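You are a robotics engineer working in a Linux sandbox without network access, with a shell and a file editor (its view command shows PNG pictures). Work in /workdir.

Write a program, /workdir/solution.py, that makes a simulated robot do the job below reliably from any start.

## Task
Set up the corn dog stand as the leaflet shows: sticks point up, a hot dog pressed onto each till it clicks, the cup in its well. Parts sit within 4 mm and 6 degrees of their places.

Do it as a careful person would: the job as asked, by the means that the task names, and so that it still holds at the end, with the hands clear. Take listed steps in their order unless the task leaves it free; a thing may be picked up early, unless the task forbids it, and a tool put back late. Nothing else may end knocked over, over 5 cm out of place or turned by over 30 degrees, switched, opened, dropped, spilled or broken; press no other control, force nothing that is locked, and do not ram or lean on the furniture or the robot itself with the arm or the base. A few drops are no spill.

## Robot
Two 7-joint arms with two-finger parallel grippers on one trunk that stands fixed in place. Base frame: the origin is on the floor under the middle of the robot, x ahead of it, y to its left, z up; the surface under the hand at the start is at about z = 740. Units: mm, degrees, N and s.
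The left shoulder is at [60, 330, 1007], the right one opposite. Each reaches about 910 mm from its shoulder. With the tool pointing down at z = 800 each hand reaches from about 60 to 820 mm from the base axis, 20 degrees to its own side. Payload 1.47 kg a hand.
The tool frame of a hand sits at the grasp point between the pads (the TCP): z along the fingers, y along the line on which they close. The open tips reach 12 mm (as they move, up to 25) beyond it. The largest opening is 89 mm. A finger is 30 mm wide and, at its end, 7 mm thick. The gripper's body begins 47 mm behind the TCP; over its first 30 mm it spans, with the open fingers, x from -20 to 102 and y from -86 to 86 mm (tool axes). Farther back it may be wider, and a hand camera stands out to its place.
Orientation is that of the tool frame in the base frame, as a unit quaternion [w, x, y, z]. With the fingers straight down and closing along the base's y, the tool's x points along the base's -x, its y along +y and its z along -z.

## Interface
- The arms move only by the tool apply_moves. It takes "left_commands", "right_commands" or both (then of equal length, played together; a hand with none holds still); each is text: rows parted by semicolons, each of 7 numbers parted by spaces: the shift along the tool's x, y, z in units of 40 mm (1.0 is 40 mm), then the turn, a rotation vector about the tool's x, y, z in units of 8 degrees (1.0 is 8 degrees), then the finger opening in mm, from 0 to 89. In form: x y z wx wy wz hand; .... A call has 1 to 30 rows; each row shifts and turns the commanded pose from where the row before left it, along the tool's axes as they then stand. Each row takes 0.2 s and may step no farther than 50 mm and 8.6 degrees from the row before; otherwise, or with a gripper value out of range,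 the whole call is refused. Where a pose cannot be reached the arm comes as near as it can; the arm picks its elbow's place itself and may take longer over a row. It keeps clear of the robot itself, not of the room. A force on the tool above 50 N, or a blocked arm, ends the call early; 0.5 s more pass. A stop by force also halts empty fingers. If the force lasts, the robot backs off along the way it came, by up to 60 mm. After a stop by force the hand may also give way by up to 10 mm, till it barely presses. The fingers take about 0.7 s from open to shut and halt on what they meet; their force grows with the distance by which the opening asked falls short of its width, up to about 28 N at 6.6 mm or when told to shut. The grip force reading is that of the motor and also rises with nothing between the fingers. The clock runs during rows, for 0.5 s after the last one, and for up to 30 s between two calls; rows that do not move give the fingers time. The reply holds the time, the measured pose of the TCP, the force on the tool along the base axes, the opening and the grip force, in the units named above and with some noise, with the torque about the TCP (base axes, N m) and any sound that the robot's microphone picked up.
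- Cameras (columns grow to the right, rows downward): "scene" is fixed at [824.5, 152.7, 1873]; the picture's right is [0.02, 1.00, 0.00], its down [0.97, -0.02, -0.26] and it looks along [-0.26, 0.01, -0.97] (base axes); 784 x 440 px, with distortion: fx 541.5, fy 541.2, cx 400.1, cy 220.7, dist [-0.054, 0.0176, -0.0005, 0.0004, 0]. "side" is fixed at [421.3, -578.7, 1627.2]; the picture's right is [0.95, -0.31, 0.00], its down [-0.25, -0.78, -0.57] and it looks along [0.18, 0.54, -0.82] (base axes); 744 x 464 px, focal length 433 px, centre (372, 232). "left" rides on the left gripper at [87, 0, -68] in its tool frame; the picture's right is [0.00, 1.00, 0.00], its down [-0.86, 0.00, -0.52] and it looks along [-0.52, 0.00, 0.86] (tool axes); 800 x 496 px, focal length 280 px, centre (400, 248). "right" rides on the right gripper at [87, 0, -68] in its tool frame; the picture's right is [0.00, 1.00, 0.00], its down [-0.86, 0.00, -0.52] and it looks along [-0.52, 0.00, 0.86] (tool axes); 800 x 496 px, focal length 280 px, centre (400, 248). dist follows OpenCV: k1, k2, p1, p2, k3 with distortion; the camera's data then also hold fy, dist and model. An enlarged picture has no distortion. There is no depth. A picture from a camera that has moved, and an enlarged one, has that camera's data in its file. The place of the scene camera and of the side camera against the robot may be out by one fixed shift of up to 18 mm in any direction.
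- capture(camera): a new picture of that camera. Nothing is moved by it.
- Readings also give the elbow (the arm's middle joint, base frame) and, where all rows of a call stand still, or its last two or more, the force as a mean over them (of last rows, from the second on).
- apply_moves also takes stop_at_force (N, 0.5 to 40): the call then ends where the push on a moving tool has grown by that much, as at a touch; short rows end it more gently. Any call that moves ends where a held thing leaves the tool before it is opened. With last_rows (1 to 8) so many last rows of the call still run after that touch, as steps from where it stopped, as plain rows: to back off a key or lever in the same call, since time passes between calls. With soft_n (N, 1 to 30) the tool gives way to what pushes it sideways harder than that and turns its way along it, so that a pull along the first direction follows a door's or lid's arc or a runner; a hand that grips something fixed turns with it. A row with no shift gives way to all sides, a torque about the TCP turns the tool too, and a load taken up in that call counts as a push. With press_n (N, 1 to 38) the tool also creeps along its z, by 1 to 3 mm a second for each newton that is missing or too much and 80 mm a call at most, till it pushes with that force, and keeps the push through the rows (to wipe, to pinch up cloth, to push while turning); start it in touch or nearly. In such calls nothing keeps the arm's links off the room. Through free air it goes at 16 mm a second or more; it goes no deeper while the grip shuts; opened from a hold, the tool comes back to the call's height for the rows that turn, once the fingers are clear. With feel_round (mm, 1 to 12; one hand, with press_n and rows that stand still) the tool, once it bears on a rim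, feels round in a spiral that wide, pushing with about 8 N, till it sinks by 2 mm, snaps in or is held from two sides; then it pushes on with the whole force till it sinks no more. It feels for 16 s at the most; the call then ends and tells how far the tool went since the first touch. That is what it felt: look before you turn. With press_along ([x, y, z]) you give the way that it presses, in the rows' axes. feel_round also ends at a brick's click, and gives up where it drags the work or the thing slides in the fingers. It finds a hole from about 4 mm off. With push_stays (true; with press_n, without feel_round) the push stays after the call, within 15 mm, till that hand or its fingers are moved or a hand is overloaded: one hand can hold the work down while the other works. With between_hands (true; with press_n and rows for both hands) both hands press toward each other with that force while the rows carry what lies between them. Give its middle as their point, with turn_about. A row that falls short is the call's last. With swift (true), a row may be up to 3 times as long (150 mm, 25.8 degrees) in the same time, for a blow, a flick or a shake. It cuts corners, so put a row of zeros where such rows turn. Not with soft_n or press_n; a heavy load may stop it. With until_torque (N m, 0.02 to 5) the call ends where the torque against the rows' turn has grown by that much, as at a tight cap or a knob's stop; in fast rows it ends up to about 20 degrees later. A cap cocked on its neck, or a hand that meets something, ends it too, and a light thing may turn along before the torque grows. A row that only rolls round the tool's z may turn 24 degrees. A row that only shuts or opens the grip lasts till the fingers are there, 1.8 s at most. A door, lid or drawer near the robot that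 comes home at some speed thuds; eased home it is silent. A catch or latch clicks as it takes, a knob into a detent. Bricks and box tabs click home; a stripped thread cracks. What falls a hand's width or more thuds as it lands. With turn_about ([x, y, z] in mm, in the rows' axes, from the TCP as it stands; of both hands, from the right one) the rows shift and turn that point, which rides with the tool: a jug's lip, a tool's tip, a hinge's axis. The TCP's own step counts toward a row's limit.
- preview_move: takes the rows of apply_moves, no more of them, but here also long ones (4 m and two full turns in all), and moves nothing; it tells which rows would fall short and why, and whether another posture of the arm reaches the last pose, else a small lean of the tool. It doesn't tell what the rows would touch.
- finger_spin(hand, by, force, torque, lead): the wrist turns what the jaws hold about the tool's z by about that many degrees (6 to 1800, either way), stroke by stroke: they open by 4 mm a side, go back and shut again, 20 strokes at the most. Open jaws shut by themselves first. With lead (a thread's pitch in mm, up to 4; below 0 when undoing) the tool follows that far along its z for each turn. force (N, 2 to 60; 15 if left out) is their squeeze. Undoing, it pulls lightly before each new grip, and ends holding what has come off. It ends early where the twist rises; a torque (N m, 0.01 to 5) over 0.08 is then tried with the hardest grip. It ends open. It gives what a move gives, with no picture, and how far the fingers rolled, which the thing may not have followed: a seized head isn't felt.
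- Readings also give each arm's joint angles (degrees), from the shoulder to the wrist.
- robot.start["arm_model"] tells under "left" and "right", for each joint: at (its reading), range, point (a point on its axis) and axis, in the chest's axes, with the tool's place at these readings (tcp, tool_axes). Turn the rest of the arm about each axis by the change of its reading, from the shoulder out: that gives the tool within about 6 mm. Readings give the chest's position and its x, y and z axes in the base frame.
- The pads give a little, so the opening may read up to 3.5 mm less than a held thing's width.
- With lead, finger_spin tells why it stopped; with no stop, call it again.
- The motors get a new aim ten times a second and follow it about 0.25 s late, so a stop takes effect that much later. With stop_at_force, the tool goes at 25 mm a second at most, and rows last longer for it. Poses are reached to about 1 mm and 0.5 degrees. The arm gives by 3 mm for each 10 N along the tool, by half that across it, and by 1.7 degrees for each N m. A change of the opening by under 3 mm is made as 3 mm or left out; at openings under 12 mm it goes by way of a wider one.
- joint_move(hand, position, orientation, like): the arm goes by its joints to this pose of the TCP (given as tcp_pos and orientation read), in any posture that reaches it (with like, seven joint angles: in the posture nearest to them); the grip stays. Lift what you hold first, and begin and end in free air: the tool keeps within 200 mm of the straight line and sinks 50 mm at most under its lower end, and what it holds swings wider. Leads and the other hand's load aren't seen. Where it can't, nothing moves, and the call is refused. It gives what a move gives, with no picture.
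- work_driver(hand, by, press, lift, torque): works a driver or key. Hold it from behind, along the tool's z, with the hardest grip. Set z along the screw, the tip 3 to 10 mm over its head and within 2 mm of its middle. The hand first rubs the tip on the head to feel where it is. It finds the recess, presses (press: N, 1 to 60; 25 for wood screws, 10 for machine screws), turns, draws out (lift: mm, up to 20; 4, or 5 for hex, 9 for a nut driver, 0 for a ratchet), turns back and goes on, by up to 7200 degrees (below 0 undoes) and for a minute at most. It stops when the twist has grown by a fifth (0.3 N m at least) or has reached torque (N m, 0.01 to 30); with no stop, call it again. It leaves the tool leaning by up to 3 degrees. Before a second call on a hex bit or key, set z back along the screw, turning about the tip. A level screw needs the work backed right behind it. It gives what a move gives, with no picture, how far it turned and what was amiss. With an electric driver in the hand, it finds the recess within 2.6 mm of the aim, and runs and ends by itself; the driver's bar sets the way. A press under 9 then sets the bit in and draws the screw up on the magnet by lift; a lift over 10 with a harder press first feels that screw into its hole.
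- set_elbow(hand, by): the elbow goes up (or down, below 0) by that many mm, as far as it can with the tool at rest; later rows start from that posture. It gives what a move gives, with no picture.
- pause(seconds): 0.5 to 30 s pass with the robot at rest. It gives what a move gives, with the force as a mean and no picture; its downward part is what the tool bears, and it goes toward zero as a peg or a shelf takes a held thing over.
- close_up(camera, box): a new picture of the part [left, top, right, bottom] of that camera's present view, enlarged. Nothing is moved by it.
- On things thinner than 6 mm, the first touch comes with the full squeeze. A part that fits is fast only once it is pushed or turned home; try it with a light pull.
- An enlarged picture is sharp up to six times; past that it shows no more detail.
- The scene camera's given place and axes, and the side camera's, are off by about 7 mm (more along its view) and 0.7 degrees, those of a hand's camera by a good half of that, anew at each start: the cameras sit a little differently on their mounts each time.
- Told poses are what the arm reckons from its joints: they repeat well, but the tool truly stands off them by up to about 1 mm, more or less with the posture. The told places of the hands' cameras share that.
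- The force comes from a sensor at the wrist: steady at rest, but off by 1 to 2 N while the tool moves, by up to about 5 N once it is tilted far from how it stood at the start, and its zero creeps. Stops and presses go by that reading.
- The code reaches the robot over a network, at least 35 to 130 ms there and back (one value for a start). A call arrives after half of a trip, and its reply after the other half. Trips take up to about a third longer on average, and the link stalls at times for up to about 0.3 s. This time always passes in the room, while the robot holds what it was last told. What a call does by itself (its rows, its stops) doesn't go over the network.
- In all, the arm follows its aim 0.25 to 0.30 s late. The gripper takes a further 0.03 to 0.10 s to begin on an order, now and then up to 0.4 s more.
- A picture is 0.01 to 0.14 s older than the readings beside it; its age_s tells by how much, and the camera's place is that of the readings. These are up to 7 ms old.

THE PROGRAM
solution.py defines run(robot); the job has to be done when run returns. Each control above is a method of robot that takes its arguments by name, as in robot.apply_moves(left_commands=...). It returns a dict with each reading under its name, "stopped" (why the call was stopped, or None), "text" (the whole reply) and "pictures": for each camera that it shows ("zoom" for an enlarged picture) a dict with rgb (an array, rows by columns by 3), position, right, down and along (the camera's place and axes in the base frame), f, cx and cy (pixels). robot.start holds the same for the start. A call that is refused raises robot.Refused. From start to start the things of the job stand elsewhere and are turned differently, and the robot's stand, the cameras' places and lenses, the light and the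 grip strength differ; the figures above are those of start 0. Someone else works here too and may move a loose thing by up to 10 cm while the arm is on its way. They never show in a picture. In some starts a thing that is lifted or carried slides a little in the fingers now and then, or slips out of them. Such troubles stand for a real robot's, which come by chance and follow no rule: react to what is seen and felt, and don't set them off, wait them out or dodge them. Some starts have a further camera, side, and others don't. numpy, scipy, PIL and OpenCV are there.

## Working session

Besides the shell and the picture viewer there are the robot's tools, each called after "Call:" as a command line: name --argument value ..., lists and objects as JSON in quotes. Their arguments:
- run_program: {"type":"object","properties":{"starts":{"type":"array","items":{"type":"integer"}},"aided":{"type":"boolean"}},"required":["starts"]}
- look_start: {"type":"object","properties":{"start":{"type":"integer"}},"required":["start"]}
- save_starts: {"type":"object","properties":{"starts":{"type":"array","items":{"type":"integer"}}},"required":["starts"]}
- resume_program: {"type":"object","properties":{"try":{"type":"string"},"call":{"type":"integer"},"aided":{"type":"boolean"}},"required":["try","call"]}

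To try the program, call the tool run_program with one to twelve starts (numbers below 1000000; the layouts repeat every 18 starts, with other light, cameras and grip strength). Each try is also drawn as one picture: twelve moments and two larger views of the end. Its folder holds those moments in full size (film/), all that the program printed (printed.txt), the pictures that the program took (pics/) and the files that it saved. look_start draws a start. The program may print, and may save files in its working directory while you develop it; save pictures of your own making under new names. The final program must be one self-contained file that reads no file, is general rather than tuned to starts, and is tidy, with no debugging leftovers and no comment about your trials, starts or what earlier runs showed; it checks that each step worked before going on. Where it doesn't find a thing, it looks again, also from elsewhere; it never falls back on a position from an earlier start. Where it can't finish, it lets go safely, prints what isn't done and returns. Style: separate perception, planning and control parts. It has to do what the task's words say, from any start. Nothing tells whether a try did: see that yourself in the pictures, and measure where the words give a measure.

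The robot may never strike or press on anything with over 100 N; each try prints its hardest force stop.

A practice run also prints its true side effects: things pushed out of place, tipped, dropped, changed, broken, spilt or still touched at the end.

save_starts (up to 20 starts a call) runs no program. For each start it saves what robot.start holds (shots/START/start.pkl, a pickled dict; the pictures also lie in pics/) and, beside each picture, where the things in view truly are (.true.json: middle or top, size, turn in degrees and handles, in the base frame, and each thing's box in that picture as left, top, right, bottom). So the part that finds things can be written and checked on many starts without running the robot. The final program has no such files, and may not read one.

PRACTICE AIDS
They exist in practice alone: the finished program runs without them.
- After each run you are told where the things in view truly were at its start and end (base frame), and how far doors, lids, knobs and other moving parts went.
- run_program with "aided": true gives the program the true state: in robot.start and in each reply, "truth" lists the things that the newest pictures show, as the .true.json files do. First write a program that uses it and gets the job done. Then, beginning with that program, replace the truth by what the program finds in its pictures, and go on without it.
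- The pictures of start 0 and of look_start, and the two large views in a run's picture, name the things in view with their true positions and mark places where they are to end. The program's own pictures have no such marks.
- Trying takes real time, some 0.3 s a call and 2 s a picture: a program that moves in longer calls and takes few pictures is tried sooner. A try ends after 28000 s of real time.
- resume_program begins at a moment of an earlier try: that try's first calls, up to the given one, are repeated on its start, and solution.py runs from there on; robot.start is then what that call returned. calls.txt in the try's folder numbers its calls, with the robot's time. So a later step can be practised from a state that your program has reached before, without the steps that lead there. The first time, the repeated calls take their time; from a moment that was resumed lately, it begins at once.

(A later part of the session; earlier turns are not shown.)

Call:
resume_program --try "025_start110" --call 312 --aided true

```text
start 110: the program ran to its end; ended at 789 s after 181 calls; force stops 0; side effects: none; picture: runs/044_start110/film.png
truly, at the start (base frame, mm): skewer block middle [531.0, -86.0, 758.0], turned 1.0 degrees; pointed stick middle [415.0, 245.0, 761.0], turned 180.0 degrees; pointed stick middle [458.0, 245.0, 761.0], turned 180.0 degrees; pointed stick middle [501.0, 245.0, 761.0], turned 180.0 degrees; pointed stick middle [544.0, 245.0, 761.0], turned 180.0 degrees; pointed stick middle [587.0, 245.0, 761.0], turned 180.0 degrees; pointed stick middle [630.0, 244.0, 761.0], turned 180.0 degrees; dipping cup middle [705.0, -294.0, 805.0], turned -167.0 degrees; hot dog middle [368.0, -350.0, 760.0], turned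 -179.0 degrees; hot dog middle [411.0, -351.0, 760.0], turned -179.0 degrees; hot dog middle [454.0, -352.0, 760.0], turned -179.0 degrees; hot dog middle [497.0, -353.0, 760.0], turned -179.0 degrees; hot dog middle [540.0, -354.0, 760.0], turned -179.0 degrees; hot dog middle [583.0, -355.0, 760.0], turned -179.0 degrees; stick rest middle [523.0, 245.0, 751.0], turned -90.0 degrees; ribbed board middle [476.0, -353.0, 750.0], turned -91.0 degrees
truly, at the end (base frame, mm): skewer block middle [531.0, -86.0, 758.0], turned 1.0 degrees; pointed stick middle [605.0, -85.0, 821.0], turned -90.0 degrees; pointed stick middle [558.0, -85.0, 821.0], turned -61.0 degrees; pointed stick middle [513.0, -86.0, 821.0], turned -71.0 degrees; pointed stick middle [466.0, -88.0, 821.0], turned -96.0 degrees; pointed stick middle [420.0, -88.0, 821.0], turned -69.0 degrees; pointed stick middle [377.0, -88.0, 821.0], turned -89.0 degrees; dipping cup middle [668.0, -83.0, 817.0], turned 4.0 degrees; hot dog middle [605.0, -87.0, 895.0], turned 61.0 degrees; hot dog middle [557.0, -85.0, 895.0], turned 60.0 degrees; hot dog middle [513.0, -86.0, 895.0], turned 52.0 degrees; hot dog middle [463.0, -90.0, 897.0], turned -19.0 degrees; hot dog middle [419.0, -88.0, 895.0], turned -38.0 degrees; hot dog middle [377.0, -87.0, 895.0], turned -38.0 degrees; ribbed board middle [476.0, -353.0, 750.0], turned -91.0 degrees; leaflet middle [844.0, 23.0, 873.0], turned -85.0 degrees
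start [1.1 3.7] 2 | [1.3 3.7] 2 | [-4.7 -2.9] 2 | [-3.4 -3.5] 2 | [3.4 2.7] 2 | [0.3 4.3] 2
1.6 9.8 t0 | 10.0 t0 | 11.3 t0 | 10.6 t0 | 10.5 t0
after [0.9 4.2] 2 | [1.1 4. ] 2 | [-4.7 -2.7] 2 | [-4.2 -1.6] 2 | [-0.5 -0.4] 0 | [0.2 4.3] 2
1.6 10.4 t0 | 10.2 t0 | 10.7 t0 | - | 10.5 t0
after [-1.3  3.4] 2 | [2.5 3.4] 2 | [-4.8 -2.8] 2 | [-4.5 -1.3] 2 | [-0.7 -0.4] 0 | [-2.1 -0.3] 1
reset [-3.8 -2.9] 2 | [-0.9  4.6] 2 | [-4.8 -2.8] 2 | [4.7 0.8] 2 | [ 4.3 -0.3] 2 | [ 1.4 -3.2] 2
2.2 11.7 t0 | 11.6 t0 | 11.8 t30 | 11.2 t30 | 10.1 t0
after [1.7 1.6] 1 | [-0.8  5.1] 2 | [-4.5 -2.2] 2 | [-0.4 -0. ] 0 | [-2.2 -0. ] 1 | [3.2 0.5] 1
2.2 - | 12.3 t0 | - | - | -
after [1.7 2. ] 1 | [-2.6  0.3] 1 | [-4.5 -1.9] 2 | [-0.3  0.4] 0 | [-2.1  0.5] 1 | [4.  0.7] 2
2.2 - | - | - | - | 10.6 t0
after [1.6 2.1] 1 | [-3.1 -0. ] 1 | [-5.  -2.7] 2 | [-0.8  0. ] 0 | [-2.8  0. ] 1 | [-0.5 -2.5] 1
```

```bash
cd /workdir; ls src dev; wc -l src/*.py; cat build.sh; cat src/g_job2.py
```

```text
dev:
aided1.py
all.py
base.py
bench.py
bench.sh
brief.sh
bsum.py
cuphook.py
cuplog.sh
drop.py
ed.py
grid.py
kin.py
lib.py
liftdrop.py
log.py
mkresume.py
mont.py
p1.py
p2.py
p3.py
p4.py
p4x.py
p5.py
p6.py
p7.py
plantest.py
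reach.py
rep.py
t1.py
t2.py
t3.py
t4.py
t5.py
t6.py
t7.py
truth.py
views.py
x1.py

src:
a_head.py
b_see.py
b_see2.py
b_see3.py
c_plan.py
d_plan2.py
e_control.py
f_job.py
g_job2.py
   298 src/a_head.py
   284 src/b_see.py
   221 src/b_see2.py
   320 src/b_see3.py
   203 src/c_plan.py
   491 src/d_plan2.py
   134 src/e_control.py
   439 src/f_job.py
   359 src/g_job2.py
  2749 total
#!/bin/sh
cd /workdir; cat src/*.py > solution.py; for f in "$@"; do cat $f >> solution.py; done; python -c "import ast;ast.parse(open('solution.py').read())"; wc -l solution.py


class Job(Workplace):
    """Sets the parts in, one by one, and checks each step."""

    def do(self):
        self.persist(self.get_bearings)
        for _ in range(40):
            if not self.persist(self.do_next):
                return
        raise Unfinished("the parts don't stay in their places")

    def do_next(self):
        """Do the step that is due, the far places first; False if there is none."""
        self.examine("stand")
        for kind, number in self.scene.stand:
            if kind is HOT_DOG and (kind, number) not in self.pressed:
                self.press_home(number)
                return True
        for kind in (STICK, HOT_DOG, CUP):
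            if vacant := self.scene.vacant(kind):
                shoulder = self.arms.models[HAND_FOR[kind]].points[0]
                self.set_in(kind, max(vacant, key=lambda n: np.linalg.norm(self.scene.goal(kind, n).foot - shoulder)))
                if not any(map(self.scene.vacant, PLACES)):
                    self.examined.discard("stand")      # the finished stand is looked over once more
                return True
        return False

    def persist(self, step, *arguments):
        """Do the step; after a setback, empty the hands, look at the table again and do it anew."""
        for attempt in range(TRIES):
            self.wary = attempt in (3, 4)
            try:
                if attempt:
                    self.empty_hands()
                    self.survey()
                return step(*arguments)
            except Setback as setback:
                print(f"Setback: {setback}.")
        raise Unfinished("a step failed again and again")

    def set_in(self, kind, number):
        """Bring a part of this kind to its place."""
        hand = self.fetch(kind, number)
        for attempt, ahead in enumerate((0.0, 0.0, -2.5, 2.5)):
            stroke, view = self.bring_near(hand, number)
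            found, steady = check_in_hand(view, self.held(hand), self.arms.pose(hand))
            side_views = [] if steady and not attempt else [self.look_from_side(hand)]
            if not side_views:
                self.hold(hand, found)
            elif self.measure_load(hand, view, *side_views) > 3.0:
                stroke, view = self.bring_near(hand, number)
            if kind is HOT_DOG:
                is_in = self.press_on(hand, number, stroke, [view, *map(self.tied_to_block, side_views)], ahead)
            else:
                is_in = self.lower_in(hand, number, stroke)
            if is_in:
                return
        self.examined.discard("stand")
        raise Setback(f"the {kind.name} doesn't go in")

    # ---- what the hands hold --------------------------------------------------------

    def has_load(self, hand):
        width = 2 * self.loads[hand].kind.radius
        return abs(self.arms.width(hand) - width) < 1.2 + 0.12 * width

    def held(self, hand):
        """The part in this hand, in the base frame."""
        if not self.has_load(hand):
            raise Setback(f"the {self.loads[hand].kind.name} isn't in the fingers")
        return self.loads[hand].moved(self.arms.pose(hand))

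    def hold(self, hand, part):
        self.loads[hand] = part.moved(self.arms.pose(hand).inverse())

    def let_go(self, hand, way_out):
        self.arms.fingers(hand, self.loads.pop(hand).kind.opening)
        self.arms.move(hand, self.arms.pose(hand).shifted(way_out))

    def empty_hands(self):
        """Put down what the hands hold; a part that was lost over its place counts as there till that is seen."""
        for hand, load in list(self.loads.items()):
            if self.has_load(hand):
                self.put_aside(hand)
                continue
            tool = self.arms.pose(hand)
            self.let_go(hand, -Planner.BACK_OFF * tool.R[:, 2])
            self.examined.discard(load.kind)
            for number in self.scene.vacant(load.kind):
                goal = self.scene.goal(load.kind, number)
                if np.linalg.norm(level(tool.to_base(load.foot) - goal.foot)) < 20.0:
                    self.scene.stand[load.kind, number] = goal
                    self.examined.discard("stand")

    def put_aside(self, hand):
        """Put the held part down where it can be taken anew."""
        kind = self.loads[hand].kind
        self.park(other_hand(hand))
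        stroke = self.begin(hand, lambda: self.planner.set_down(hand, self.loads[hand], None))
        if stroke is None:
            raise Unfinished(f"there is no place to put the {kind.name} down")
        _, above, down, away = stroke.poses
        self.arms.move(hand, above)
        if self.arms.move(hand, down.shifted(8.0 * UP), stop_at=4.0):
            self.arms.move(hand, down.shifted(-8.0 * (kind is CUP) * UP), 2.0, stop_at=3.0)
        part = self.held(hand)
        self.let_go(hand, away.p - down.p)
        self.scene.loose.append(Part(CUP, level(part.foot) + self.scene.table_z * UP, UP) if part.stands else part)
        self.examined.discard(kind)

    # ---- taking ---------------------------------------------------------------------

    def either_hand(self, kind, plan):
        """The hand for which plan gives the better stroke, and that stroke or None."""
        usual = HAND_FOR[kind]
        self.park(other_hand(usual))
        stroke = plan(usual)
        if stroke is None or stroke.cost > 3.0:
            self.park(usual)
            other = plan(other_hand(usual))
            if other and (stroke is None or other.cost + 1.5 < stroke.cost):
                return other_hand(usual), other
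        return usual, stroke

    def fetch(self, kind, number):
        """Take a part of this kind, first moving it to a better place if need be; gives the hand that holds it."""
        for _ in range(8):
            self.examine("block", kind)
            if hand := self.take_or_move(kind, self.scene.goal(kind, number)):
                return hand
        raise Setback(f"the {kind.name} can't be taken so that it can be set in")

    def take_or_move(self, kind, goal):
        """Take a part so that it can be set in, and give the hand; or only move it to where that is easier."""
        def rank(part):      # strays first, while the stand leaves the most room
            return self.is_doubted(part), self.scene.in_notch(part)

        parts = sorted(self.scene.loose_of(kind), key=lambda part: part.middle[0])
        if not parts:
            return self.examined.discard(kind)
        for doubted, in_notch in sorted(set(map(rank, parts))):
            group = [part for part in parts if rank(part) == (doubted, in_notch)]
            for target, part in itertools.product((goal, None), group):
                hand, stroke = self.either_hand(kind, lambda hand: self.planner.transfer(hand, part, target))
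                if stroke:
                    self.take(hand, part, stroke)
                    return hand if target else self.put_aside(hand)
            if any(self.dislodge(part) for part in group if not part.stands):
                return None
            if not doubted:
                self.misses += group
                self.examined.discard(kind)
                return None
        raise Unfinished(f"neither hand can take a {kind.name}")

    def dislodge(self, rod):
        """Push a rod that can't be taken where it lies toward a place where it can; False if there is no way to."""
        for shift in self.planner.escapes(rod):
            hand, stroke = self.either_hand(rod.kind, lambda hand: self.planner.shove(hand, rod, shift))
            if stroke:
                self.shove(hand, rod, stroke)
                return True
        return False

    def shove(self, hand, rod, stroke):
        arms, (hover, behind, pushed, lifted) = self.arms, stroke.poses
        self.park(other_hand(hand))
        arms.fingers(hand, 0.0)
        self.travel(hand, stroke.posture, hover)
        self.examined -= {rod.kind, "block"}
        feel = Planner.TOUCH_DOWN * UP * (rod.kind is STICK)
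        if not (arms.move(hand, behind.shifted(6.0 * UP), stop_at=4.0)
                and arms.move(hand, behind.shifted(-feel), 1.0, stop_at=3.0)):
            behind = behind.shifted((arms.pose(hand).p[2] + 1.0 - behind.p[2]) * UP)
            arms.move(hand, behind, loaded=True)
        arms.move(hand, pushed.shifted((behind.p[2] - pushed.p[2]) * UP), 5.0, stop_at=4.0)
        arms.move(hand, arms.pose(hand).shifted(lifted.p - pushed.p))

    def take(self, hand, part, stroke):
        arms, kind = self.arms, part.kind
        self.park(other_hand(hand))
        arms.fingers(hand, 89.0 if part.stands else kind.opening)
        self.travel(hand, stroke.posture, stroke.poses[0])
        view = self.cameras.look(hand)
        self.examined.discard(kind)      # these two stand till the part is safely in the fingers
        self.misses.append(part)
        found = measure_upright([view], part, 5.0) if part.stands else measure_lying(view, part, 5.0)
        if not found or found.distance_to(part) > 6.0:
            raise Setback(f"the {kind.name} isn't where it was")
        hover, grasp, lifted = (part.motion_to(found) @ pose for pose in stroke.poses)
        arms.move(hand, hover)
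        if not arms.move(hand, grasp, stop_at=4.0) and np.linalg.norm(arms.pose(hand).p - grasp.p) > 5.5:
            arms.move(hand, hover)
            raise Setback(f"the fingers met something on their way to the {kind.name}")
        arms.fingers(hand, 0.0)
        self.hold(hand, found.gripped(arms.pose(hand)))
        if not self.has_load(hand):
            self.let_go(hand, hover.p - grasp.p)
            raise Setback(f"the fingers missed the {kind.name}")
        self.examined.add(kind)
        self.misses = [miss for miss in self.misses if not twins(miss, [part])]
        self.scene.loose.remove(part)
        self.hold(hand, check_in_hand(self.cameras.look(hand), self.held(hand), arms.pose(hand))[0])
        arms.move(hand, lifted)
        self.held(hand)

    # ---- carrying -------------------------------------------------------------------

    def bring_near(self, hand, number):
        """Carry the held part near to its place: the stroke that sets it in, and the view from there."""
        load = self.loads[hand]
        stroke = self.begin(hand, lambda: self.planner.set_down(hand, load, self.scene.goal(load.kind, number)))
        if stroke is None:
            raise Setback(f"the {load.kind.name} can't be set in as it is held")
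        view = self.cameras.look(hand)
        self.locate_block(view)
        return stroke, view

    def look_from_side(self, hand):
        """The other hand's view of the part that this one holds."""
        across, helper = self.arms.pose(hand).R[:, 1], other_hand(hand)
        view = self.look_at(helper, self.held(hand).at(50.0), 230.0,
                            looking([oblique(way * across, 70) for way in (1, -1)]))
        self.park(helper)
        return view

    def measure_load(self, hand, own_view, side_view):
        """Note how the part sits in the hand; gives how far it has moved."""
        tool, part = self.arms.pose(hand), self.held(hand)
        side_view = self.tied_to_block(side_view).among(self.scene.parts())
        if part.kind is STICK:      # it isn't to be mistaken for one that stands behind it
            side_view = side_view.without(*(part_solid(other, 1.5) for other in self.scene.stand.values()))
        found = measure_in_hand(own_view, side_view, part, tool)
        if found is None:
            raise Setback(f"the {part.kind.name} can't be made out in the fingers")
        self.hold(hand, found)
        return found.distance_to(part)

    # ---- setting in -----------------------------------------------------------------

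    def lower_in(self, hand, number, stroke):
        """Lower the stick into its hole, or the cup into its well, feeling for the opening; True if it is in."""
        arms, kind = self.arms, self.loads[hand].kind
        goal, depth, direction = self.scene.goal(kind, number), ENGAGEMENT[kind], facing(stroke.poses[2])
        seated = pose_for(self.loads[hand], goal, direction)
        for ahead, aside in TAPS:
            trial = seated.shifted(ahead * direction + aside * np.cross(UP, direction))
            touched = (arms.move(hand, trial.shifted((depth + 5.0) * UP), 5.0, stop_at=4.0)
                       and not arms.move(hand, trial.shifted(-12.0 * UP), 2.5, stop_at=5.0))
            if touched and self.held(hand).foot[2] < goal.foot[2] + depth - 15.0:
                self.let_go(hand, stroke.poses[3].p - stroke.poses[2].p)
                self.confirm(hand, kind, number)
                return True
            arms.move_to_height(hand, seated.p[2] + depth + (12.0 if touched else 20.0))
            if not touched:
                break
        return False

    def confirm(self, hand, kind, number):
        """See that the part that was let go stands in its place; if that isn't plain, the stand is looked over."""
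        found = self.measure_placed(kind, number, [self.cameras.look(hand)])
        self.scene.stand[kind, number] = found or self.scene.goal(kind, number)
        if not found:
            self.examined.discard("stand")

    def press_on(self, hand, number, stroke, views, ahead):
        """Slip the hot dog over its stick's point and press it down; True if it is on the stick."""
        arms, scene, load = self.arms, self.scene, self.loads[hand]
        goal, stick, direction = scene.goal(HOT_DOG, number), scene.stand[STICK, number], facing(stroke.poses[2])
        seated = pose_for(load, goal, direction)
        above = seated.shifted((ENGAGEMENT[HOT_DOG] + 20.0) * UP)
        views = [self.among_parts(view, but=stick) for view in views]
        arms.move(hand, above)
        views.append(self.among_parts(self.cameras.look(hand), but=stick))
        stick = measure_standing(views, scene.goal(STICK, number), scene.block) or stick
        on_point = pose_for(load, Part(HOT_DOG, stick.head + ahead * direction, UP), direction)
        clicks = arms.clicks
        is_down = (arms.move(hand, on_point.shifted(8.0 * UP), 5.0, stop_at=3.0)
                   and arms.move(hand, on_point.shifted(-16.0 * UP), 4.0, stop_at=3.0)
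                   and not arms.move(hand, seated.shifted(-10.0 * UP), 4.0, stop_at=4.0)
                   and self.held(hand).foot[2] < goal.foot[2] + 30.0)
        push = (Push.CLICKED if arms.clicks > clicks
                else arms.push_till_click(hand, seated, (20.0, 28.0)) if is_down else Push.MET_NOTHING)
        if push is Push.MET_NOTHING:
            arms.move_to_height(hand, above.p[2])
            return False
        if push is Push.CLICKED:
            self.pressed.add((HOT_DOG, number))
        scene.stand[HOT_DOG, number] = goal
        arms.move(hand, seated.shifted((arms.pose(hand).p[2] + 1.5 - seated.p[2]) * UP), loaded=True)
        self.let_go(hand, stroke.poses[3].p - stroke.poses[2].p)
        return True

    def press_home(self, number):
        """Press on the top of a hot dog that is on its stick but hasn't clicked."""
        self.examine("block")
        arms, known = self.arms, self.scene.stand[HOT_DOG, number]
        hand, stroke = self.either_hand(HOT_DOG, lambda hand: self.planner.top_press(hand, known))
        if stroke is None:
            raise Unfinished("a hot dog that hasn't clicked is out of reach")
        self.park(other_hand(hand))
        arms.fingers(hand, 0.0)
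        self.travel(hand, stroke.posture, stroke.poses[0])
        self.locate_block(self.cameras.look(hand))
        _, above, touch = (known.motion_to(self.scene.stand[HOT_DOG, number]) @ pose for pose in stroke.poses)
        arms.move(hand, above)
        touched = not arms.move(hand, touch.shifted(-12.0 * UP), 2.5, stop_at=4.0)
        push = arms.push_till_click(hand, touch, (20.0, 28.0, 34.0)) if touched else Push.MET_NOTHING
        arms.move_to_height(hand, above.p[2])
        if push is Push.MET_NOTHING:
            self.examined.discard("stand")
            raise Setback("the fingers didn't come down on the hot dog")
        if push is Push.RESISTED:
            print("A hot dog is pressed down as hard as is safe, but no click was heard.")
        self.pressed.add((HOT_DOG, number))

    def straighten(self, number, overshoot):
        """Tip a hot dog gently to the other side: that levers its stick's foot from the hole's wall to its middle."""
        self.examined.discard("stand")
        self.examine("block")
        arms, scene = self.arms, self.scene
        hot_dog, goal, block = scene.stand[HOT_DOG, number], scene.goal(HOT_DOG, number), scene.block
        hand, stroke = self.either_hand(HOT_DOG, lambda hand: self.planner.nudge(hand, hot_dog, goal, overshoot))
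        if stroke is None:
            return
        self.park(other_hand(hand))
        arms.fingers(hand, Planner.FORK)
        self.travel(hand, stroke.posture, stroke.poses[0])
        self.locate_block(self.cameras.look(hand))
        near, behind, over = (scene.block @ block.inverse() @ pose for pose in stroke.poses)
        if arms.move(hand, behind, stop_at=3.0):
            arms.dab(hand, over.p)
            self.dbg=np.linalg.norm(over.p-behind.p),np.degrees(np.arccos(abs(over.R[2,2])))
        arms.move(hand, near)

    # ---- the end --------------------------------------------------------------------

    def withdraw(self):
        self.empty_hands()
        self.park(*HANDS)

    def undone(self):
        counts = [f"{len(self.scene.vacant(kind))} {kind.name}(s)" for kind in PLACES]
        unpressed = sum(place[0] is HOT_DOG and place not in self.pressed for place in self.scene.stand)
        return f"Not set in: {', '.join(counts)}; not pressed home: {unpressed} hot dog(s)"


def run(robot):
    job = Job(robot)
    try:
        job.do()
        print("The stand is set up.")
    except (Unfinished, robot.Refused) as reason:
        print(f"Not finished: {reason}. {job.undone()}.")
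    try:
        job.withdraw()
    except (Setback, Unfinished, robot.Refused) as reason:
        print(f"The hands couldn't be drawn clear: {reason}.")
```

```bash
cd /workdir; cat src/f_job.py; cat dev/log.py; cat dev/ed.py; cat dev/brief.sh
```

```text
# ======================================================================================
# The job
# ======================================================================================

PARKED = np.radians([-42.4, -14.7, -3.1, 115.0, -0.8, 79.5, 134.9])    # either arm, out at its own side
HAND_FOR = {STICK: "left", HOT_DOG: "right", CUP: "right"}
TRIES = 6
TAPS = [(0.0, 0.0), (1.6, 0.0), (-1.6, 0.0), (0.0, 1.4), (0.0, -1.4), (3.4, 0.0), (-3.4, 0.0)]   # ahead, aside


class Unfinished(Exception):
    """The job can't be brought to its end."""


def oblique(direction, tilt):
    """The way down, tilted by so many degrees toward this level direction."""
    return np.sin(np.radians(tilt)) * unit(level(direction)) - np.cos(np.radians(tilt)) * UP


def looking(ways, weight=6.0, upright=None):
    """A cost for a camera that looks none of these ways, or shows the upright direction across its picture."""
    def cost_of(camera):
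        askew = 0.0 if upright is None else 1.5 * (camera.R[:, 0] @ upright) ** 2
        return weight * min(angle_between(camera.R[:, 2], way) for way in ways) ** 2 + askew

    return cost_of


def twins(part, others):
    """How many of the others are about where this part is."""
    return sum(np.linalg.norm(np.cross(part.middle - other.middle, other.axis)) < 14.0
               and np.linalg.norm(part.middle - other.middle) < 60.0
               and abs(part.axis @ other.axis) > 0.97 for other in others)


def is_elsewhere(seen, known):
    """Does a rough look show a thing away from where it was known to be?"""
    return not known or np.linalg.norm(seen.p - known.p) > 16.0 or turn_between(aligned(seen, known).R, known.R) > 0.1


class Workplace:
    """The robot at its table: gets about, and finds out where things are."""

    def __init__(self, robot):
        self.arms = Arms(robot)
        self.cameras = Cameras(robot, self.arms)
        self.scene = Scene(doubt=150.0)
        self.planner = Planner(self.scene, self.arms.models, self.arms.posture)
        self.loads = {}            # hand -> the part in it, in its tool frame
        self.examined = {"stand"}  # what is known from close by: "block", "stand", the kinds of loose parts
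        self.pressed = set()       # the places of the hot dogs that are pressed home
        self.misses = []           # loose parts, once for each time that they couldn't be taken
        self.wary = False          # has the step in hand gone wrong time and again?

    # ---- getting about ------------------------------------------------------------

    def travel(self, hand, posture, pose=None):
        """Bring the arm to the posture through free air; out of a tight place and into one it goes straight."""
        arms, outfit = self.arms, (self.arms.width(hand), self.loads.get(hand))
        if way_out := self.planner.way_out(hand, arms.pose(hand), arms.posture(hand), *outfit):
            arms.move(hand, way_out.poses[0], stop_at=5.0)
        way_in = pose and self.planner.way_out(hand, pose, posture, *outfit)
        try:
            self.follow_path(hand, *((way_in.posture, way_in.poses[0]) if way_in else (posture, pose)))
        except NoWay as no_way:
            if np.abs(no_way.posture - PARKED).max() > 0.3:
                self.planner.shun(hand, no_way.posture)
            raise
        if way_in and not arms.move(hand, pose, stop_at=5.0):
            arms.move(hand, way_in.poses[0])
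            raise Setback(f"the {hand} hand met something on its way")

    def follow_path(self, hand, posture, pose):
        """Go by the joints to the posture; an empty hand may go by way of its parking place."""
        def path_to(goal):
            return self.planner.path(hand, goal, self.arms.width(hand), self.loads.get(hand))

        path = path_to(posture)
        if path is None and hand not in self.loads:
            for step in path_to(PARKED) or []:
                self.arms.swing(hand, step)
            path = path_to(posture)
        if path is None:
            raise NoWay(hand, posture)
        for step in path[:-1]:
            self.arms.swing(hand, step)
        self.arms.swing(hand, path[-1], pose)

    def begin(self, hand, plan):
        """Bring the hand to the start of the stroke that plan gives, planning anew if there is no way there."""
        for _ in range(3):
            stroke = plan()
            with contextlib.suppress(NoWay):
                if stroke:
                    self.travel(hand, stroke.posture, stroke.poses[0])
                return stroke
        return None

    def park(self, *hands):
        for hand in hands:
            parked = self.arms.models[hand].pose(PARKED)
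            if hand not in self.loads and np.linalg.norm(self.arms.pose(hand).p - parked.p) > 15.0:
                self.travel(hand, PARKED)

    def face(self, hand, target, distance, cost_of):
        """Turn the camera of this empty hand on the target; False if there is nowhere to look from."""
        self.park(other_hand(hand))
        strokes = self.planner.viewpoints(hand, self.cameras.mounts[hand], target, distance, cost_of)
        stroke = self.begin(hand, lambda: next(strokes, None))
        self.arms.fingers(hand, 89.0 if stroke else self.arms.opening[hand])
        return stroke is not None

    def look_at(self, hand, target, distance, cost_of):
        if not self.face(hand, target, distance, cost_of):
            raise Setback(f"the {hand} hand has nowhere to look from")
        return self.cameras.look(hand)

    def nearest_hand(self, place, usual):
        far_over = place[1] * (1.0 if usual == "left" else -1.0) < -120.0
        return other_hand(usual) if far_over and other_hand(usual) in self.cameras.calibrated else usual

    def among_parts(self, view, but=None):
        """The view, with the known parts hiding what lies behind them."""
        return view.among([part for part in self.scene.parts() if part is not but]
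                          + [load.moved(self.arms.pose(hand)) for hand, load in self.loads.items()])

    # ---- the whole table ----------------------------------------------------------

    def overviews(self):
        """Views of the table from many places; the fixed cameras' come first, unless they may have misled."""
        def fixed_views():
            for camera in self.cameras.fixed:
                self.park(*HANDS)
                yield self.cameras.look(camera)

        def hand_views():
            for hand, side in zip(HANDS, (1.0, -1.0)):
                for x, y in ((600.0, 100.0), (520.0, 380.0), (780.0, 300.0)):
                    if self.face(hand, np.array([x, side * y, self.scene.table_z]), 420.0, looking([-UP], 3.0)):
                        yield self.cameras.look(hand)

        return itertools.chain(*((hand_views(), fixed_views()) if self.wary else (fixed_views(), hand_views())))

    def survey(self):
        """Find the leaflet, the block, the trays and the cup, and note what has been moved."""
        scene, missing, views = self.scene, {"leaflet", "block", STICK_REST, RIBBED_BOARD}, []
        for view in self.overviews():
            views.append(view)
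            if "leaflet" in missing and (leaflet := find_leaflet(view, scene.table_z)):
                scene.leaflet = leaflet
                missing.remove("leaflet")
            if scene.leaflet:
                view = view.without(leaflet_solid(scene.leaflet, 5.0))
            if "block" in missing and (block := find_block(view, scene.table_z)):
                missing.remove("block")
                if is_elsewhere(block, scene.block):
                    scene.move_block(aligned(block, scene.block))
                    self.examined.discard("block")
            for kind, tray in TRAY_OF.items():
                if tray in missing and (pose := find_tray(view, tray, scene.table_z)):
                    missing.remove(tray)
                    if is_elsewhere(pose, scene.trays.get(tray)):
                        scene.move_tray(tray, aligned(pose, scene.trays.get(tray)))
                        self.examined.discard(kind)
            if not missing:
                return self.spot_cup(views)
        raise Unfinished("not all of the leaflet, the block and the two trays can be found")

    def likely_cups(self, view):
        scene = self.scene
        return [cup for cup in find_cups(view.without(leaflet_solid(scene.leaflet, -15.0)), scene.table_z)
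                if not scene.on_block(cup.foot)]

    def likely_fallen_cups(self, view):
        scene = self.scene
        board = box_solid(scene.trays[RIBBED_BOARD], [RIBBED_BOARD.length + 10.0, RIBBED_BOARD.width + 10.0, 20.0])
        return find_fallen_cups(view, view.without(leaflet_solid(scene.leaflet, 8.0), board), scene.table_z)

    def spot_cup(self, views):
        """Note the loose cup's place if these views show it elsewhere."""
        cups = [cup for view in views if self.scene.vacant(CUP) for cup in self.likely_cups(view)]
        if cups and not any(cup.distance_to(known) < 16.0 for cup in cups for known in self.scene.loose_of(CUP)):
            self.scene.set_loose(CUP, cups[:1])
            self.examined.discard(CUP)

    def get_bearings(self):
        """Survey the table, calibrate the cameras on the block, and measure the parts from close by."""
        self.survey()
        self.scene.doubt = min(self.scene.doubt, 35.0)
        for hand, kinds in (("right", (CUP, HOT_DOG)), ("left", (STICK,))):
            if hand not in self.cameras.calibrated:
                self.calibrate(hand)
            self.examine(*kinds)
        self.park(*HANDS)
        for name in self.cameras.fixed:
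            view = self.cameras.look(name)
            if block := find_block(view, self.scene.table_z):
                self.cameras.fixed[name] = calibrate_fixed_camera(view, block, self.scene)
        self.survey()
        self.scene.doubt = 0.0

    def calibrate(self, hand):
        """Find how the camera truly sits on the hand, and the block with it."""
        scene, told, views = self.scene, self.cameras.mounts[hand], []

        def sameness(camera):
            alike = sum(np.exp(-(turn_between(camera.R, view.pose.R) / 1.1) ** 2) for view in views)
            return 4.0 * alike + 4.0 * (1.0 + camera.R[2, 2])

        for _ in range(4):
            views.append(self.look_at(hand, scene.block.p, 260.0, sameness))
        rough_mount, support = calibrate_on_fingers(views, told, self.arms.width(hand))
        if support < 0.6:
            raise Setback(f"the {hand} camera doesn't show its fingers")
        views = [view.posed(view.pose @ told.inverse() @ rough_mount) for view in views]
        guesses = itertools.chain((find_block(view, scene.table_z) for view in views), [scene.block])
        found = next(filter(None, (calibrate_near(views, rough_mount, guess) for guess in guesses if guess)), None)
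        if found is None:
            raise Setback("the block isn't seen alike from all sides")
        mount, block = found
        scene.table_z = block.p[2] - BLOCK_SIZE[2]
        scene.move_block(block)
        self.examined.add("block")
        self.cameras.mounts[hand] = mount
        self.cameras.calibrated.add(hand)

    # ---- things from close by -----------------------------------------------------

    def examine(self, *things):
        """Measure the block, the stand or the loose parts of a kind from close by, unless that is done already."""
        ways = {"block": self.examine_block, "stand": self.examine_stand}
        for thing in things:
            if thing not in self.examined:
                ways.get(thing, lambda: self.examine_loose(thing))()
                self.examined.add(thing)

    def examine_block(self):
        scene = self.scene
        view = self.look_at(self.nearest_hand(scene.block.p, "right"), scene.block.p, 330.0,
                            looking([-UP], 3.0, scene.block.R[:, 1]))
        scene.move_block(aligned(find_block(view, scene.table_z) or scene.block, scene.block))
        self.locate_block(view)

    def block_in(self, view):
        """Where this view shows the block, close to where it is thought to be; None if it isn't there."""
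        scene = self.scene
        guess = scene.block.shifted((scene.table_z + BLOCK_SIZE[2] - scene.block.p[2]) * UP)
        block, support = measure_block(self.among_parts(view), guess, scene.vacant(STICK))
        return block if support > 0.55 else None

    def locate_block(self, view):
        """Put the block where the arm that took this view reckons it, so that its small errors cancel."""
        block = self.block_in(view)
        if block is None:
            self.examined.discard("block")
            raise Setback("the block isn't where it was")
        self.scene.move_block(block)

    def tied_to_block(self, view):
        """The view, posed so that it shows the block just where it is thought to be."""
        block = self.block_in(view)
        return view.posed(self.scene.block @ block.inverse() @ view.pose) if block else view

    def examine_stand(self):
        """Look at the stand from three places: note how its parts lean, and which of them aren't there."""
        self.examine("block")
        scene = self.scene
        along, across = scene.block.R[:, 0], scene.block.R[:, 1]
        hand, row = self.nearest_hand(scene.block.p, "right"), scene.block.to_base([-20.0, 0.0, 90.0])
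        views = [self.look_at(hand, row, 300.0, looking([oblique(way * (across + skew * along), 55) for way in (1, -1)]))
                 for skew in (0.6, 0.0, -0.6)]
        self.locate_block(views[-1])
        views = [self.tied_to_block(view) for view in views]
        for kind, number in list(scene.stand):
            if kind is STICK and (HOT_DOG, number) in scene.stand:
                continue
            if found := self.measure_placed(kind, number, views):
                scene.stand[kind, number] = found
            elif (kind, number) in self.pressed:
                print("A hot dog that has clicked can't be made out on its stick.")
            else:
                del scene.stand[kind, number]
                self.examined.discard(kind)

    def measure_placed(self, kind, number, views):
        """The part that these views show in this place of the stand, or None."""
        scene, goal = self.scene, self.scene.goal(kind, number)
        views = [self.among_parts(view, but=scene.stand.get((kind, number))) for view in views]
        if kind is CUP:
            return measure_upright(views, goal, 5.0, floor=scene.block.p[2] + 1.0)
        return measure_standing(views, goal, scene.block)

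    # ---- the loose parts ----------------------------------------------------------

    def examine_loose(self, kind):
        """Look for the parts of this kind that are still to be set in, till there are enough or no guess is left."""
        if kind is CUP:
            found, guesses = [], self.cup_guesses()
        else:
            found, near_by = self.rods_on_tray(kind)
            guesses = itertools.chain(near_by, self.rod_guesses(kind, found))
        wanted = len(self.scene.vacant(kind))
        while sum(not self.is_doubted(part) for part in found) < wanted and (guess := next(guesses, None)):
            part = not twins(guess, found) and self.part_near(guess, found)
            if part and not twins(part, found):
                found.append(part)
        self.scene.set_loose(kind, found)
        if wanted and not found:
            raise Setback(f"no loose {kind.name} is to be seen")

    def is_doubted(self, part):
        """Has taking it failed more than once? Then it may not be what it seems."""
        return twins(part, self.misses) > 1

    def part_near(self, guess, known):
        """A part other than the known ones that stands or lies near this guess as it does; None if there is none."""
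        if guess.kind is CUP:
            return self.standing_cup(guess) if guess.stands else self.fallen_cup(guess)
        return self.standing_hot_dog(guess, known) if guess.stands else self.stray_rod(guess, known)

    def cup_guesses(self):
        """Where the cup was, where it may stand, and where it may lie."""
        yield from self.scene.loose_of(CUP)
        views = []
        for view in self.overviews():
            views.append(view)
            yield from self.likely_cups(view)
        for view in views:
            yield from self.likely_fallen_cups(view)
        board = self.scene.trays[RIBBED_BOARD]      # on this it doesn't stand out by its colour
        for way, offsets in enumerate(((0.0, -65.0, 65.0), NOTCH_OFFSETS)):
            yield from (Part.about(CUP, board.to_base([offset, 0.0, 35.0]), board.R[:, way]) for offset in offsets)

    def standing_cup(self, guess):
        hand = self.nearest_hand(guess.foot, "right")
        if not self.face(hand, guess.head, 200.0, looking([-UP], 3.0)):
            return None
        view = self.cameras.look(hand)
        near = [cup for cup in self.likely_cups(view) if cup.distance_to(guess) < 130.0] + [guess]
        return next(filter(None, (measure_upright([view], cup, 10.0) for cup in near)), None)

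    def fallen_cup(self, guess):
        hand = self.nearest_hand(guess.middle, "right")
        if not self.face(hand, guess.middle, 260.0, looking([-UP], upright=np.cross(UP, guess.axis))):
            return None
        top = self.cameras.look(hand)
        near = [cup for cup in self.likely_fallen_cups(top) if np.linalg.norm(cup.middle - guess.middle) < 130.0]
        return self.measure_all_round(hand, top, [*near, guess][0], measure_fallen_cup)

    def rod_guesses(self, kind, known):
        """Where rods may lie, and where a hot dog other than the known ones may stand on end."""
        for view in self.overviews():
            yield from self.likely_rods(view, kind, 0.25)
            if kind is HOT_DOG:
                yield from find_upright_hot_dogs(self.apart_from(view, known, 8.0), self.scene.table_z)

    def apart_from(self, view, known, margin):
        """The view without the leaflet, the parts in the stand and these other ones."""
        return view.without(leaflet_solid(self.scene.leaflet, margin),
                            *(part_solid(part, margin) for part in [*known, *self.scene.stand.values()]))

    def likely_rods(self, view, kind, least):
        """What looks like a lying rod in this view, each put at the height at which it would rest."""
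        scene, rods = self.scene, []
        view = self.apart_from(view, [], 4.0).without(leaflet_solid(scene.leaflet, 10.0))
        for score, rod in find_rods(view, kind, scene.table_z, scene.table_z + 18.0):
            rim_of_board = (kind is STICK and scene.tray_under(rod.middle) is RIBBED_BOARD
                            and np.abs(rod.axis @ scene.trays[RIBBED_BOARD].R).max() > 0.995)
            if score > least and not rim_of_board:
                ray = rod.middle - view.pose.p
                rise = scene.resting_height(kind, rod.middle) - rod.middle[2]
                rods.append(Part(kind, rod.foot + ray * rise / ray[2], rod.axis))
        return rods

    def rods_on_tray(self, kind):
        """Measure the tray: the rods that lie in its notches, and all that looks like rods there."""
        scene, tray = self.scene, TRAY_OF[kind]
        known = scene.trays[tray]
        hand = self.nearest_hand(known.p, HAND_FOR[kind])
        top = self.look_at(hand, known.p, 240.0, looking([-UP], upright=known.R[:, 1]))
        rough = find_tray(top.without(leaflet_solid(scene.leaflet, 10.0)), tray, scene.table_z)
        if rough is None:
            raise Setback(f"the tray with the {kind.name}s isn't where it was")
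        scene.move_tray(tray, aligned(rough, known))
        guesses = sorted(self.likely_rods(top, kind, 0.3), key=lambda rod: np.linalg.norm(rod.middle - rough.p))
        bare = top.without(*(part_solid(guess, 5.0) for guess in guesses))
        scene.move_tray(tray, centred_on(measure_tray(bare, tray, scene.trays[tray]), guesses))
        views, rods = [top], []
        for guess in [*filter(scene.in_notch, guesses), *scene.notches(kind)]:
            rod = not twins(guess, rods) and measure_lying(top, guess, 20.0, either_way=True)
            if rod and not twins(rod, rods):
                rods.append(self.with_foot_first(hand, rod, views))
        return rods, guesses

    def stray_rod(self, guess, known):
        scene, kind = self.scene, guess.kind
        hand = self.nearest_hand(guess.middle, HAND_FOR[kind])
        if not self.face(hand, guess.middle, 240.0, looking([-UP], upright=np.cross(UP, guess.axis))):
            return None
        top = self.cameras.look(hand)
        near = [rod for rod in self.likely_rods(top, kind, 0.25)
                if np.linalg.norm(level(rod.middle - guess.middle)) < 110.0 and not twins(rod, known)]
        return self.measure_all_round(hand, top, near[0], measure_stray, known) if near else None

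    def standing_hot_dog(self, guess, known):
        hand, views = self.nearest_hand(guess.foot, HAND_FOR[HOT_DOG]), []
        ways = [oblique(heading(yaw), 40) for yaw in np.radians(np.arange(0, 360, 30))]
        for _ in range(2):
            if not self.face(hand, guess.middle, 280.0, looking(ways, 12.0)):
                return None
            views.append(self.apart_from(self.cameras.look(hand), known, 2.0))
            ways = sorted(ways, key=lambda way: abs(level(way) @ views[0].pose.R[:, 2]))[:4]
        return measure_on_end(views, guess, self.scene.table_z)

    def measure_all_round(self, hand, top, guess, measure, known=()):
        """The lying part that the top view shows at the guess, measured with views from its sides; or None."""
        scene, views = self.scene, [top]
        sides = [oblique(turn(UP * yaw) @ guess.axis, 45) for yaw in np.radians([55, 125, 235, 305])]
        for _ in range(2):
            views.append(self.look_at(hand, guess.middle, 220.0, looking(sides, 12.0)))
            if part := measure([self.apart_from(view, known, 2.0) for view in (top, views[-1])], guess, scene.table_z):
                part = self.with_foot_first(hand, scene.laid_to_rest(part, top.pose.p), views)
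                return scene.laid_to_rest(part, top.pose.p)
            sides = sorted(sides, key=lambda way: way @ views[-1].pose.R[:, 2])[:3]
        return None

    def with_foot_first(self, hand, rod, views):
        """The rod with its blunt or bored end as the foot; adds views to the list till that end is plain."""
        others = [part for part in self.scene.parts() if part.stands]
        evidence = sum(foot_evidence(view.among(others), rod) for view in views)
        for way in (1, -1):
            if abs(evidence) < 1.0:
                tilt, distance = (15, 170.0) if rod.kind is STICK else (58, 240.0)
                views.append(self.look_at(hand, rod.middle, distance, looking([oblique(way * rod.axis, tilt)], 20.0)))
                evidence += foot_evidence(views[-1].among(others), rod)
        rod = rod if evidence > 0 else rod.reversed()
        return measure_lying(views[0], rod, 12.0) or rod


# ---- development logging ----
import pickle as _pk, time as _tm, sys as _sys, traceback as _tb, builtins as _bi
np.set_printoptions(precision=1,suppress=True,linewidth=200)
_log=open('log.txt','w')
def _L(*a): _bi.print(*a,file=_log,flush=True)
def print(*a):
    _L(*a); _bi.print('%.0f'%(_rob.t if _rob else 0),*[str(x)[:110] for x in a])
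class _Rob:
    def __init__(s,r): s.r=r; s.start=r.start; s.Refused=r.Refused; s.n=0; s.truth=r.start.get('truth'); s.calls=0; s.t=0
    def who(s):
        f=_sys._getframe(2); names=[]
        while f and len(names)<2:
            n=f.f_code.co_name
            if n not in ('_rows','move','move_to_height','look','swing','look_at','follow_path','_tr','_tk','_sv','face','begin','note','<genexpr>','<listcomp>','w','persist','_mv'): names.append(n)
            f=f.f_back
        return names
    def show(s,rep,h,tag):
        s.calls+=1; s.t=rep['time']
        _L('  %3d %6.1f %-22s'%(s.calls,rep['time'],tag),h[0],np.array(rep[h+'_tcp_pos']),'F',np.array(rep.get(h+'_mean force',rep[h+'_force'])),'w',rep[h+'_width'],rep[h+'_grasp_force'],('STOP '+rep['stopped'][15:17] if 'by as much as was asked' in rep['stopped'] else 'ODDSTOP '+rep['stopped'][:150]) if rep['stopped'] else '',rep.get('heard',''))
        return rep
    def apply_moves(s,**k): return s.show(s.r.apply_moves(**k),'left' if 'left_commands' in k else 'right','<'.join(s.who()))
    def joint_move(s,**k):
        try: return s.show(s.r.joint_move(**k),k['hand'],'J '+'<'.join(s.who()))
        except s.r.Refused as e: _L('  REFUSED',e); raise
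    def capture(s,camera):
        rep=s.r.capture(camera=camera); s.calls+=1; s.n+=1; name='%03d_%s'%(s.n,s.who()[0]); pic=dict(rep['pictures'][camera]); rgb=pic.pop('rgb'); j=s.job
        s.truth=rep.get('truth'); _L('  %3d        PIC'%s.calls,name,camera)
        def plain(x):
            if isinstance(x,Pose): return ('Pose',x.p,x.R)
            if isinstance(x,Part): return ('Part',x.kind.name,x.foot,x.axis,x.girth)
            if isinstance(x,dict): return {(k.length if isinstance(k,Tray) else (k[0].name,k[1]) if isinstance(k,tuple) else k):plain(v) for k,v in x.items()}
            if isinstance(x,list): return [plain(v) for v in x]
            return x
        _pk.dump(dict(pic=pic,camera=camera,last={k:v for k,v in {**j.arms.readings,**rep}.items() if k!='pictures'},truth=s.truth,scene=plain(vars(j.scene)),loads=plain(j.loads),mounts=plain(j.cameras.mounts),fixed=plain(j.cameras.fixed),calibrated=set(j.cameras.calibrated)),open(name+'.pkl','wb')); cv2.imwrite(name+'.png',rgb[...,::-1])
        return rep
_rob=None
def _true(p):
    if not _rob or not _rob.truth: return ''
    c=[t for t in _rob.truth if p.kind.name in t['name']]
    if not c: return 'no truth'
    t=min(c,key=lambda t:np.linalg.norm(t['centre']-p.middle)); return 'err %s tilt %s'%(p.middle-t['centre'],t['tilt'])
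def _fmt(x):
    if isinstance(x,Part): return '%s mid %s ax %s g%.2f %s'%(x.kind.name,x.middle,np.round(x.axis*57.3),x.girth,_true(x))
    if isinstance(x,Pose): return '%s %.1f'%(x.p,np.degrees(bearing(x.R[:,0])))
    if isinstance(x,Fit): return 'fit'
    if isinstance(x,tuple): return ' | '.join(map(_fmt,x))
    if isinstance(x,float): return '%.2f'%x
    return str(x)
_last={}
_fit=PartFitter.fit
def _pf(self,*a,**k):
    r=_fit(self,*a,**k); f=r[1]; S=f.seen; M=f.matched
    _last['fit']=' '.join('%d/%d'%(M[:,w].sum(),S[:,w].sum()) for w in (SIDES,slice(74,85),slice(85,96),MOUTH))+' v%s'%(f.values*[1,1,1,57,57,100]); return r
PartFitter.fit=_pf
def _wrap(name):
    f=globals()[name]
    def w(*a,**k):
        _last['fit']=''; t=_tm.process_time(); r=f(*a,**k); t=_tm.process_time()-t; _L('        .',name,_fmt(r),_last['fit'],'(%.1fs)'%t if t>1.5 else ''); return r
    globals()[name]=w
for _n in 'find_block find_tray find_leaflet calibrate_on_fingers calibrate_on_block calibrate_fixed_camera measure_block measure_tray check_in_hand measure_in_hand measure_lying measure_standing measure_upright measure_fallen_cup measure_on_end measure_stray foot_evidence'.split(): _wrap(_n)
_init=Job.__init__
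def _ji(self,robot): robot.job=self; _init(self,robot)
Job.__init__=_ji
_take=Job.take
def _tk(self,hand,part,stroke):
    _L('== TAKE',part.kind.name,hand,part.middle,'cost %.1f'%stroke.cost,'lean %.0f'%np.degrees(lean_of(stroke.load)),'foot',stroke.load.foot); return _take(self,hand,part,stroke)
Job.take=_tk
_shove=Job.shove
def _sv(self,hand,rod,stroke):
    print('SHOVE',rod.kind.name,hand,rod.middle,stroke.poses[2].p-stroke.poses[1].p,stroke.poses[1].R[:,2]*100); return _shove(self,hand,rod,stroke)
Job.shove=_sv
_es=Workplace.examine_stand
def _es2(self):
    _es(self); sc=self.scene
    print('stand',np.array([np.linalg.norm(level(p.middle-sc.goal(k,n).middle)) for (k,n),p in sorted(sc.stand.items(),key=lambda i:i[0][1]) if k is HOT_DOG]),len(sc.stand))
Workplace.examine_stand=_es2
_run=run
def run(robot):
    global _rob
    _rob=_Rob(robot)
    try: _run(_rob)
    except Exception: print('CRASH'); _L(_tb.format_exc()); _bi.print(_tb.format_exc()[-400:])
def sub(p,a,b,n=1):
    p='/workdir/src/'+p if '/' not in p else p
    s=open(p).read(); assert s.count(a)>=1,(p,a); open(p,'w').write(s.replace(a,b) if n==0 else s.replace(a,b,n))
def span(p,a,b,new):
    p='/workdir/src/'+p if '/' not in p else p
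    s=open(p).read(); i=s.index(a); j=s.index(b,i); open(p,'w').write(s[:i]+new+s[j:])
#!/bin/sh
# the notable lines of a run
grep -n "Setback\|SHOVE\|DROP\|CRASH\|None\|False\|measure_in_hand\|measure_stray\|Not fin\|set up\|thud\|fingers<let_go.*put_aside\|Error\|ODDSTOP\|^stand\|press_home" runs/$1*/log.txt | cut -c1-190 | sed 's/runs\///; s/\/log.txt//; s/  */ /g'
```

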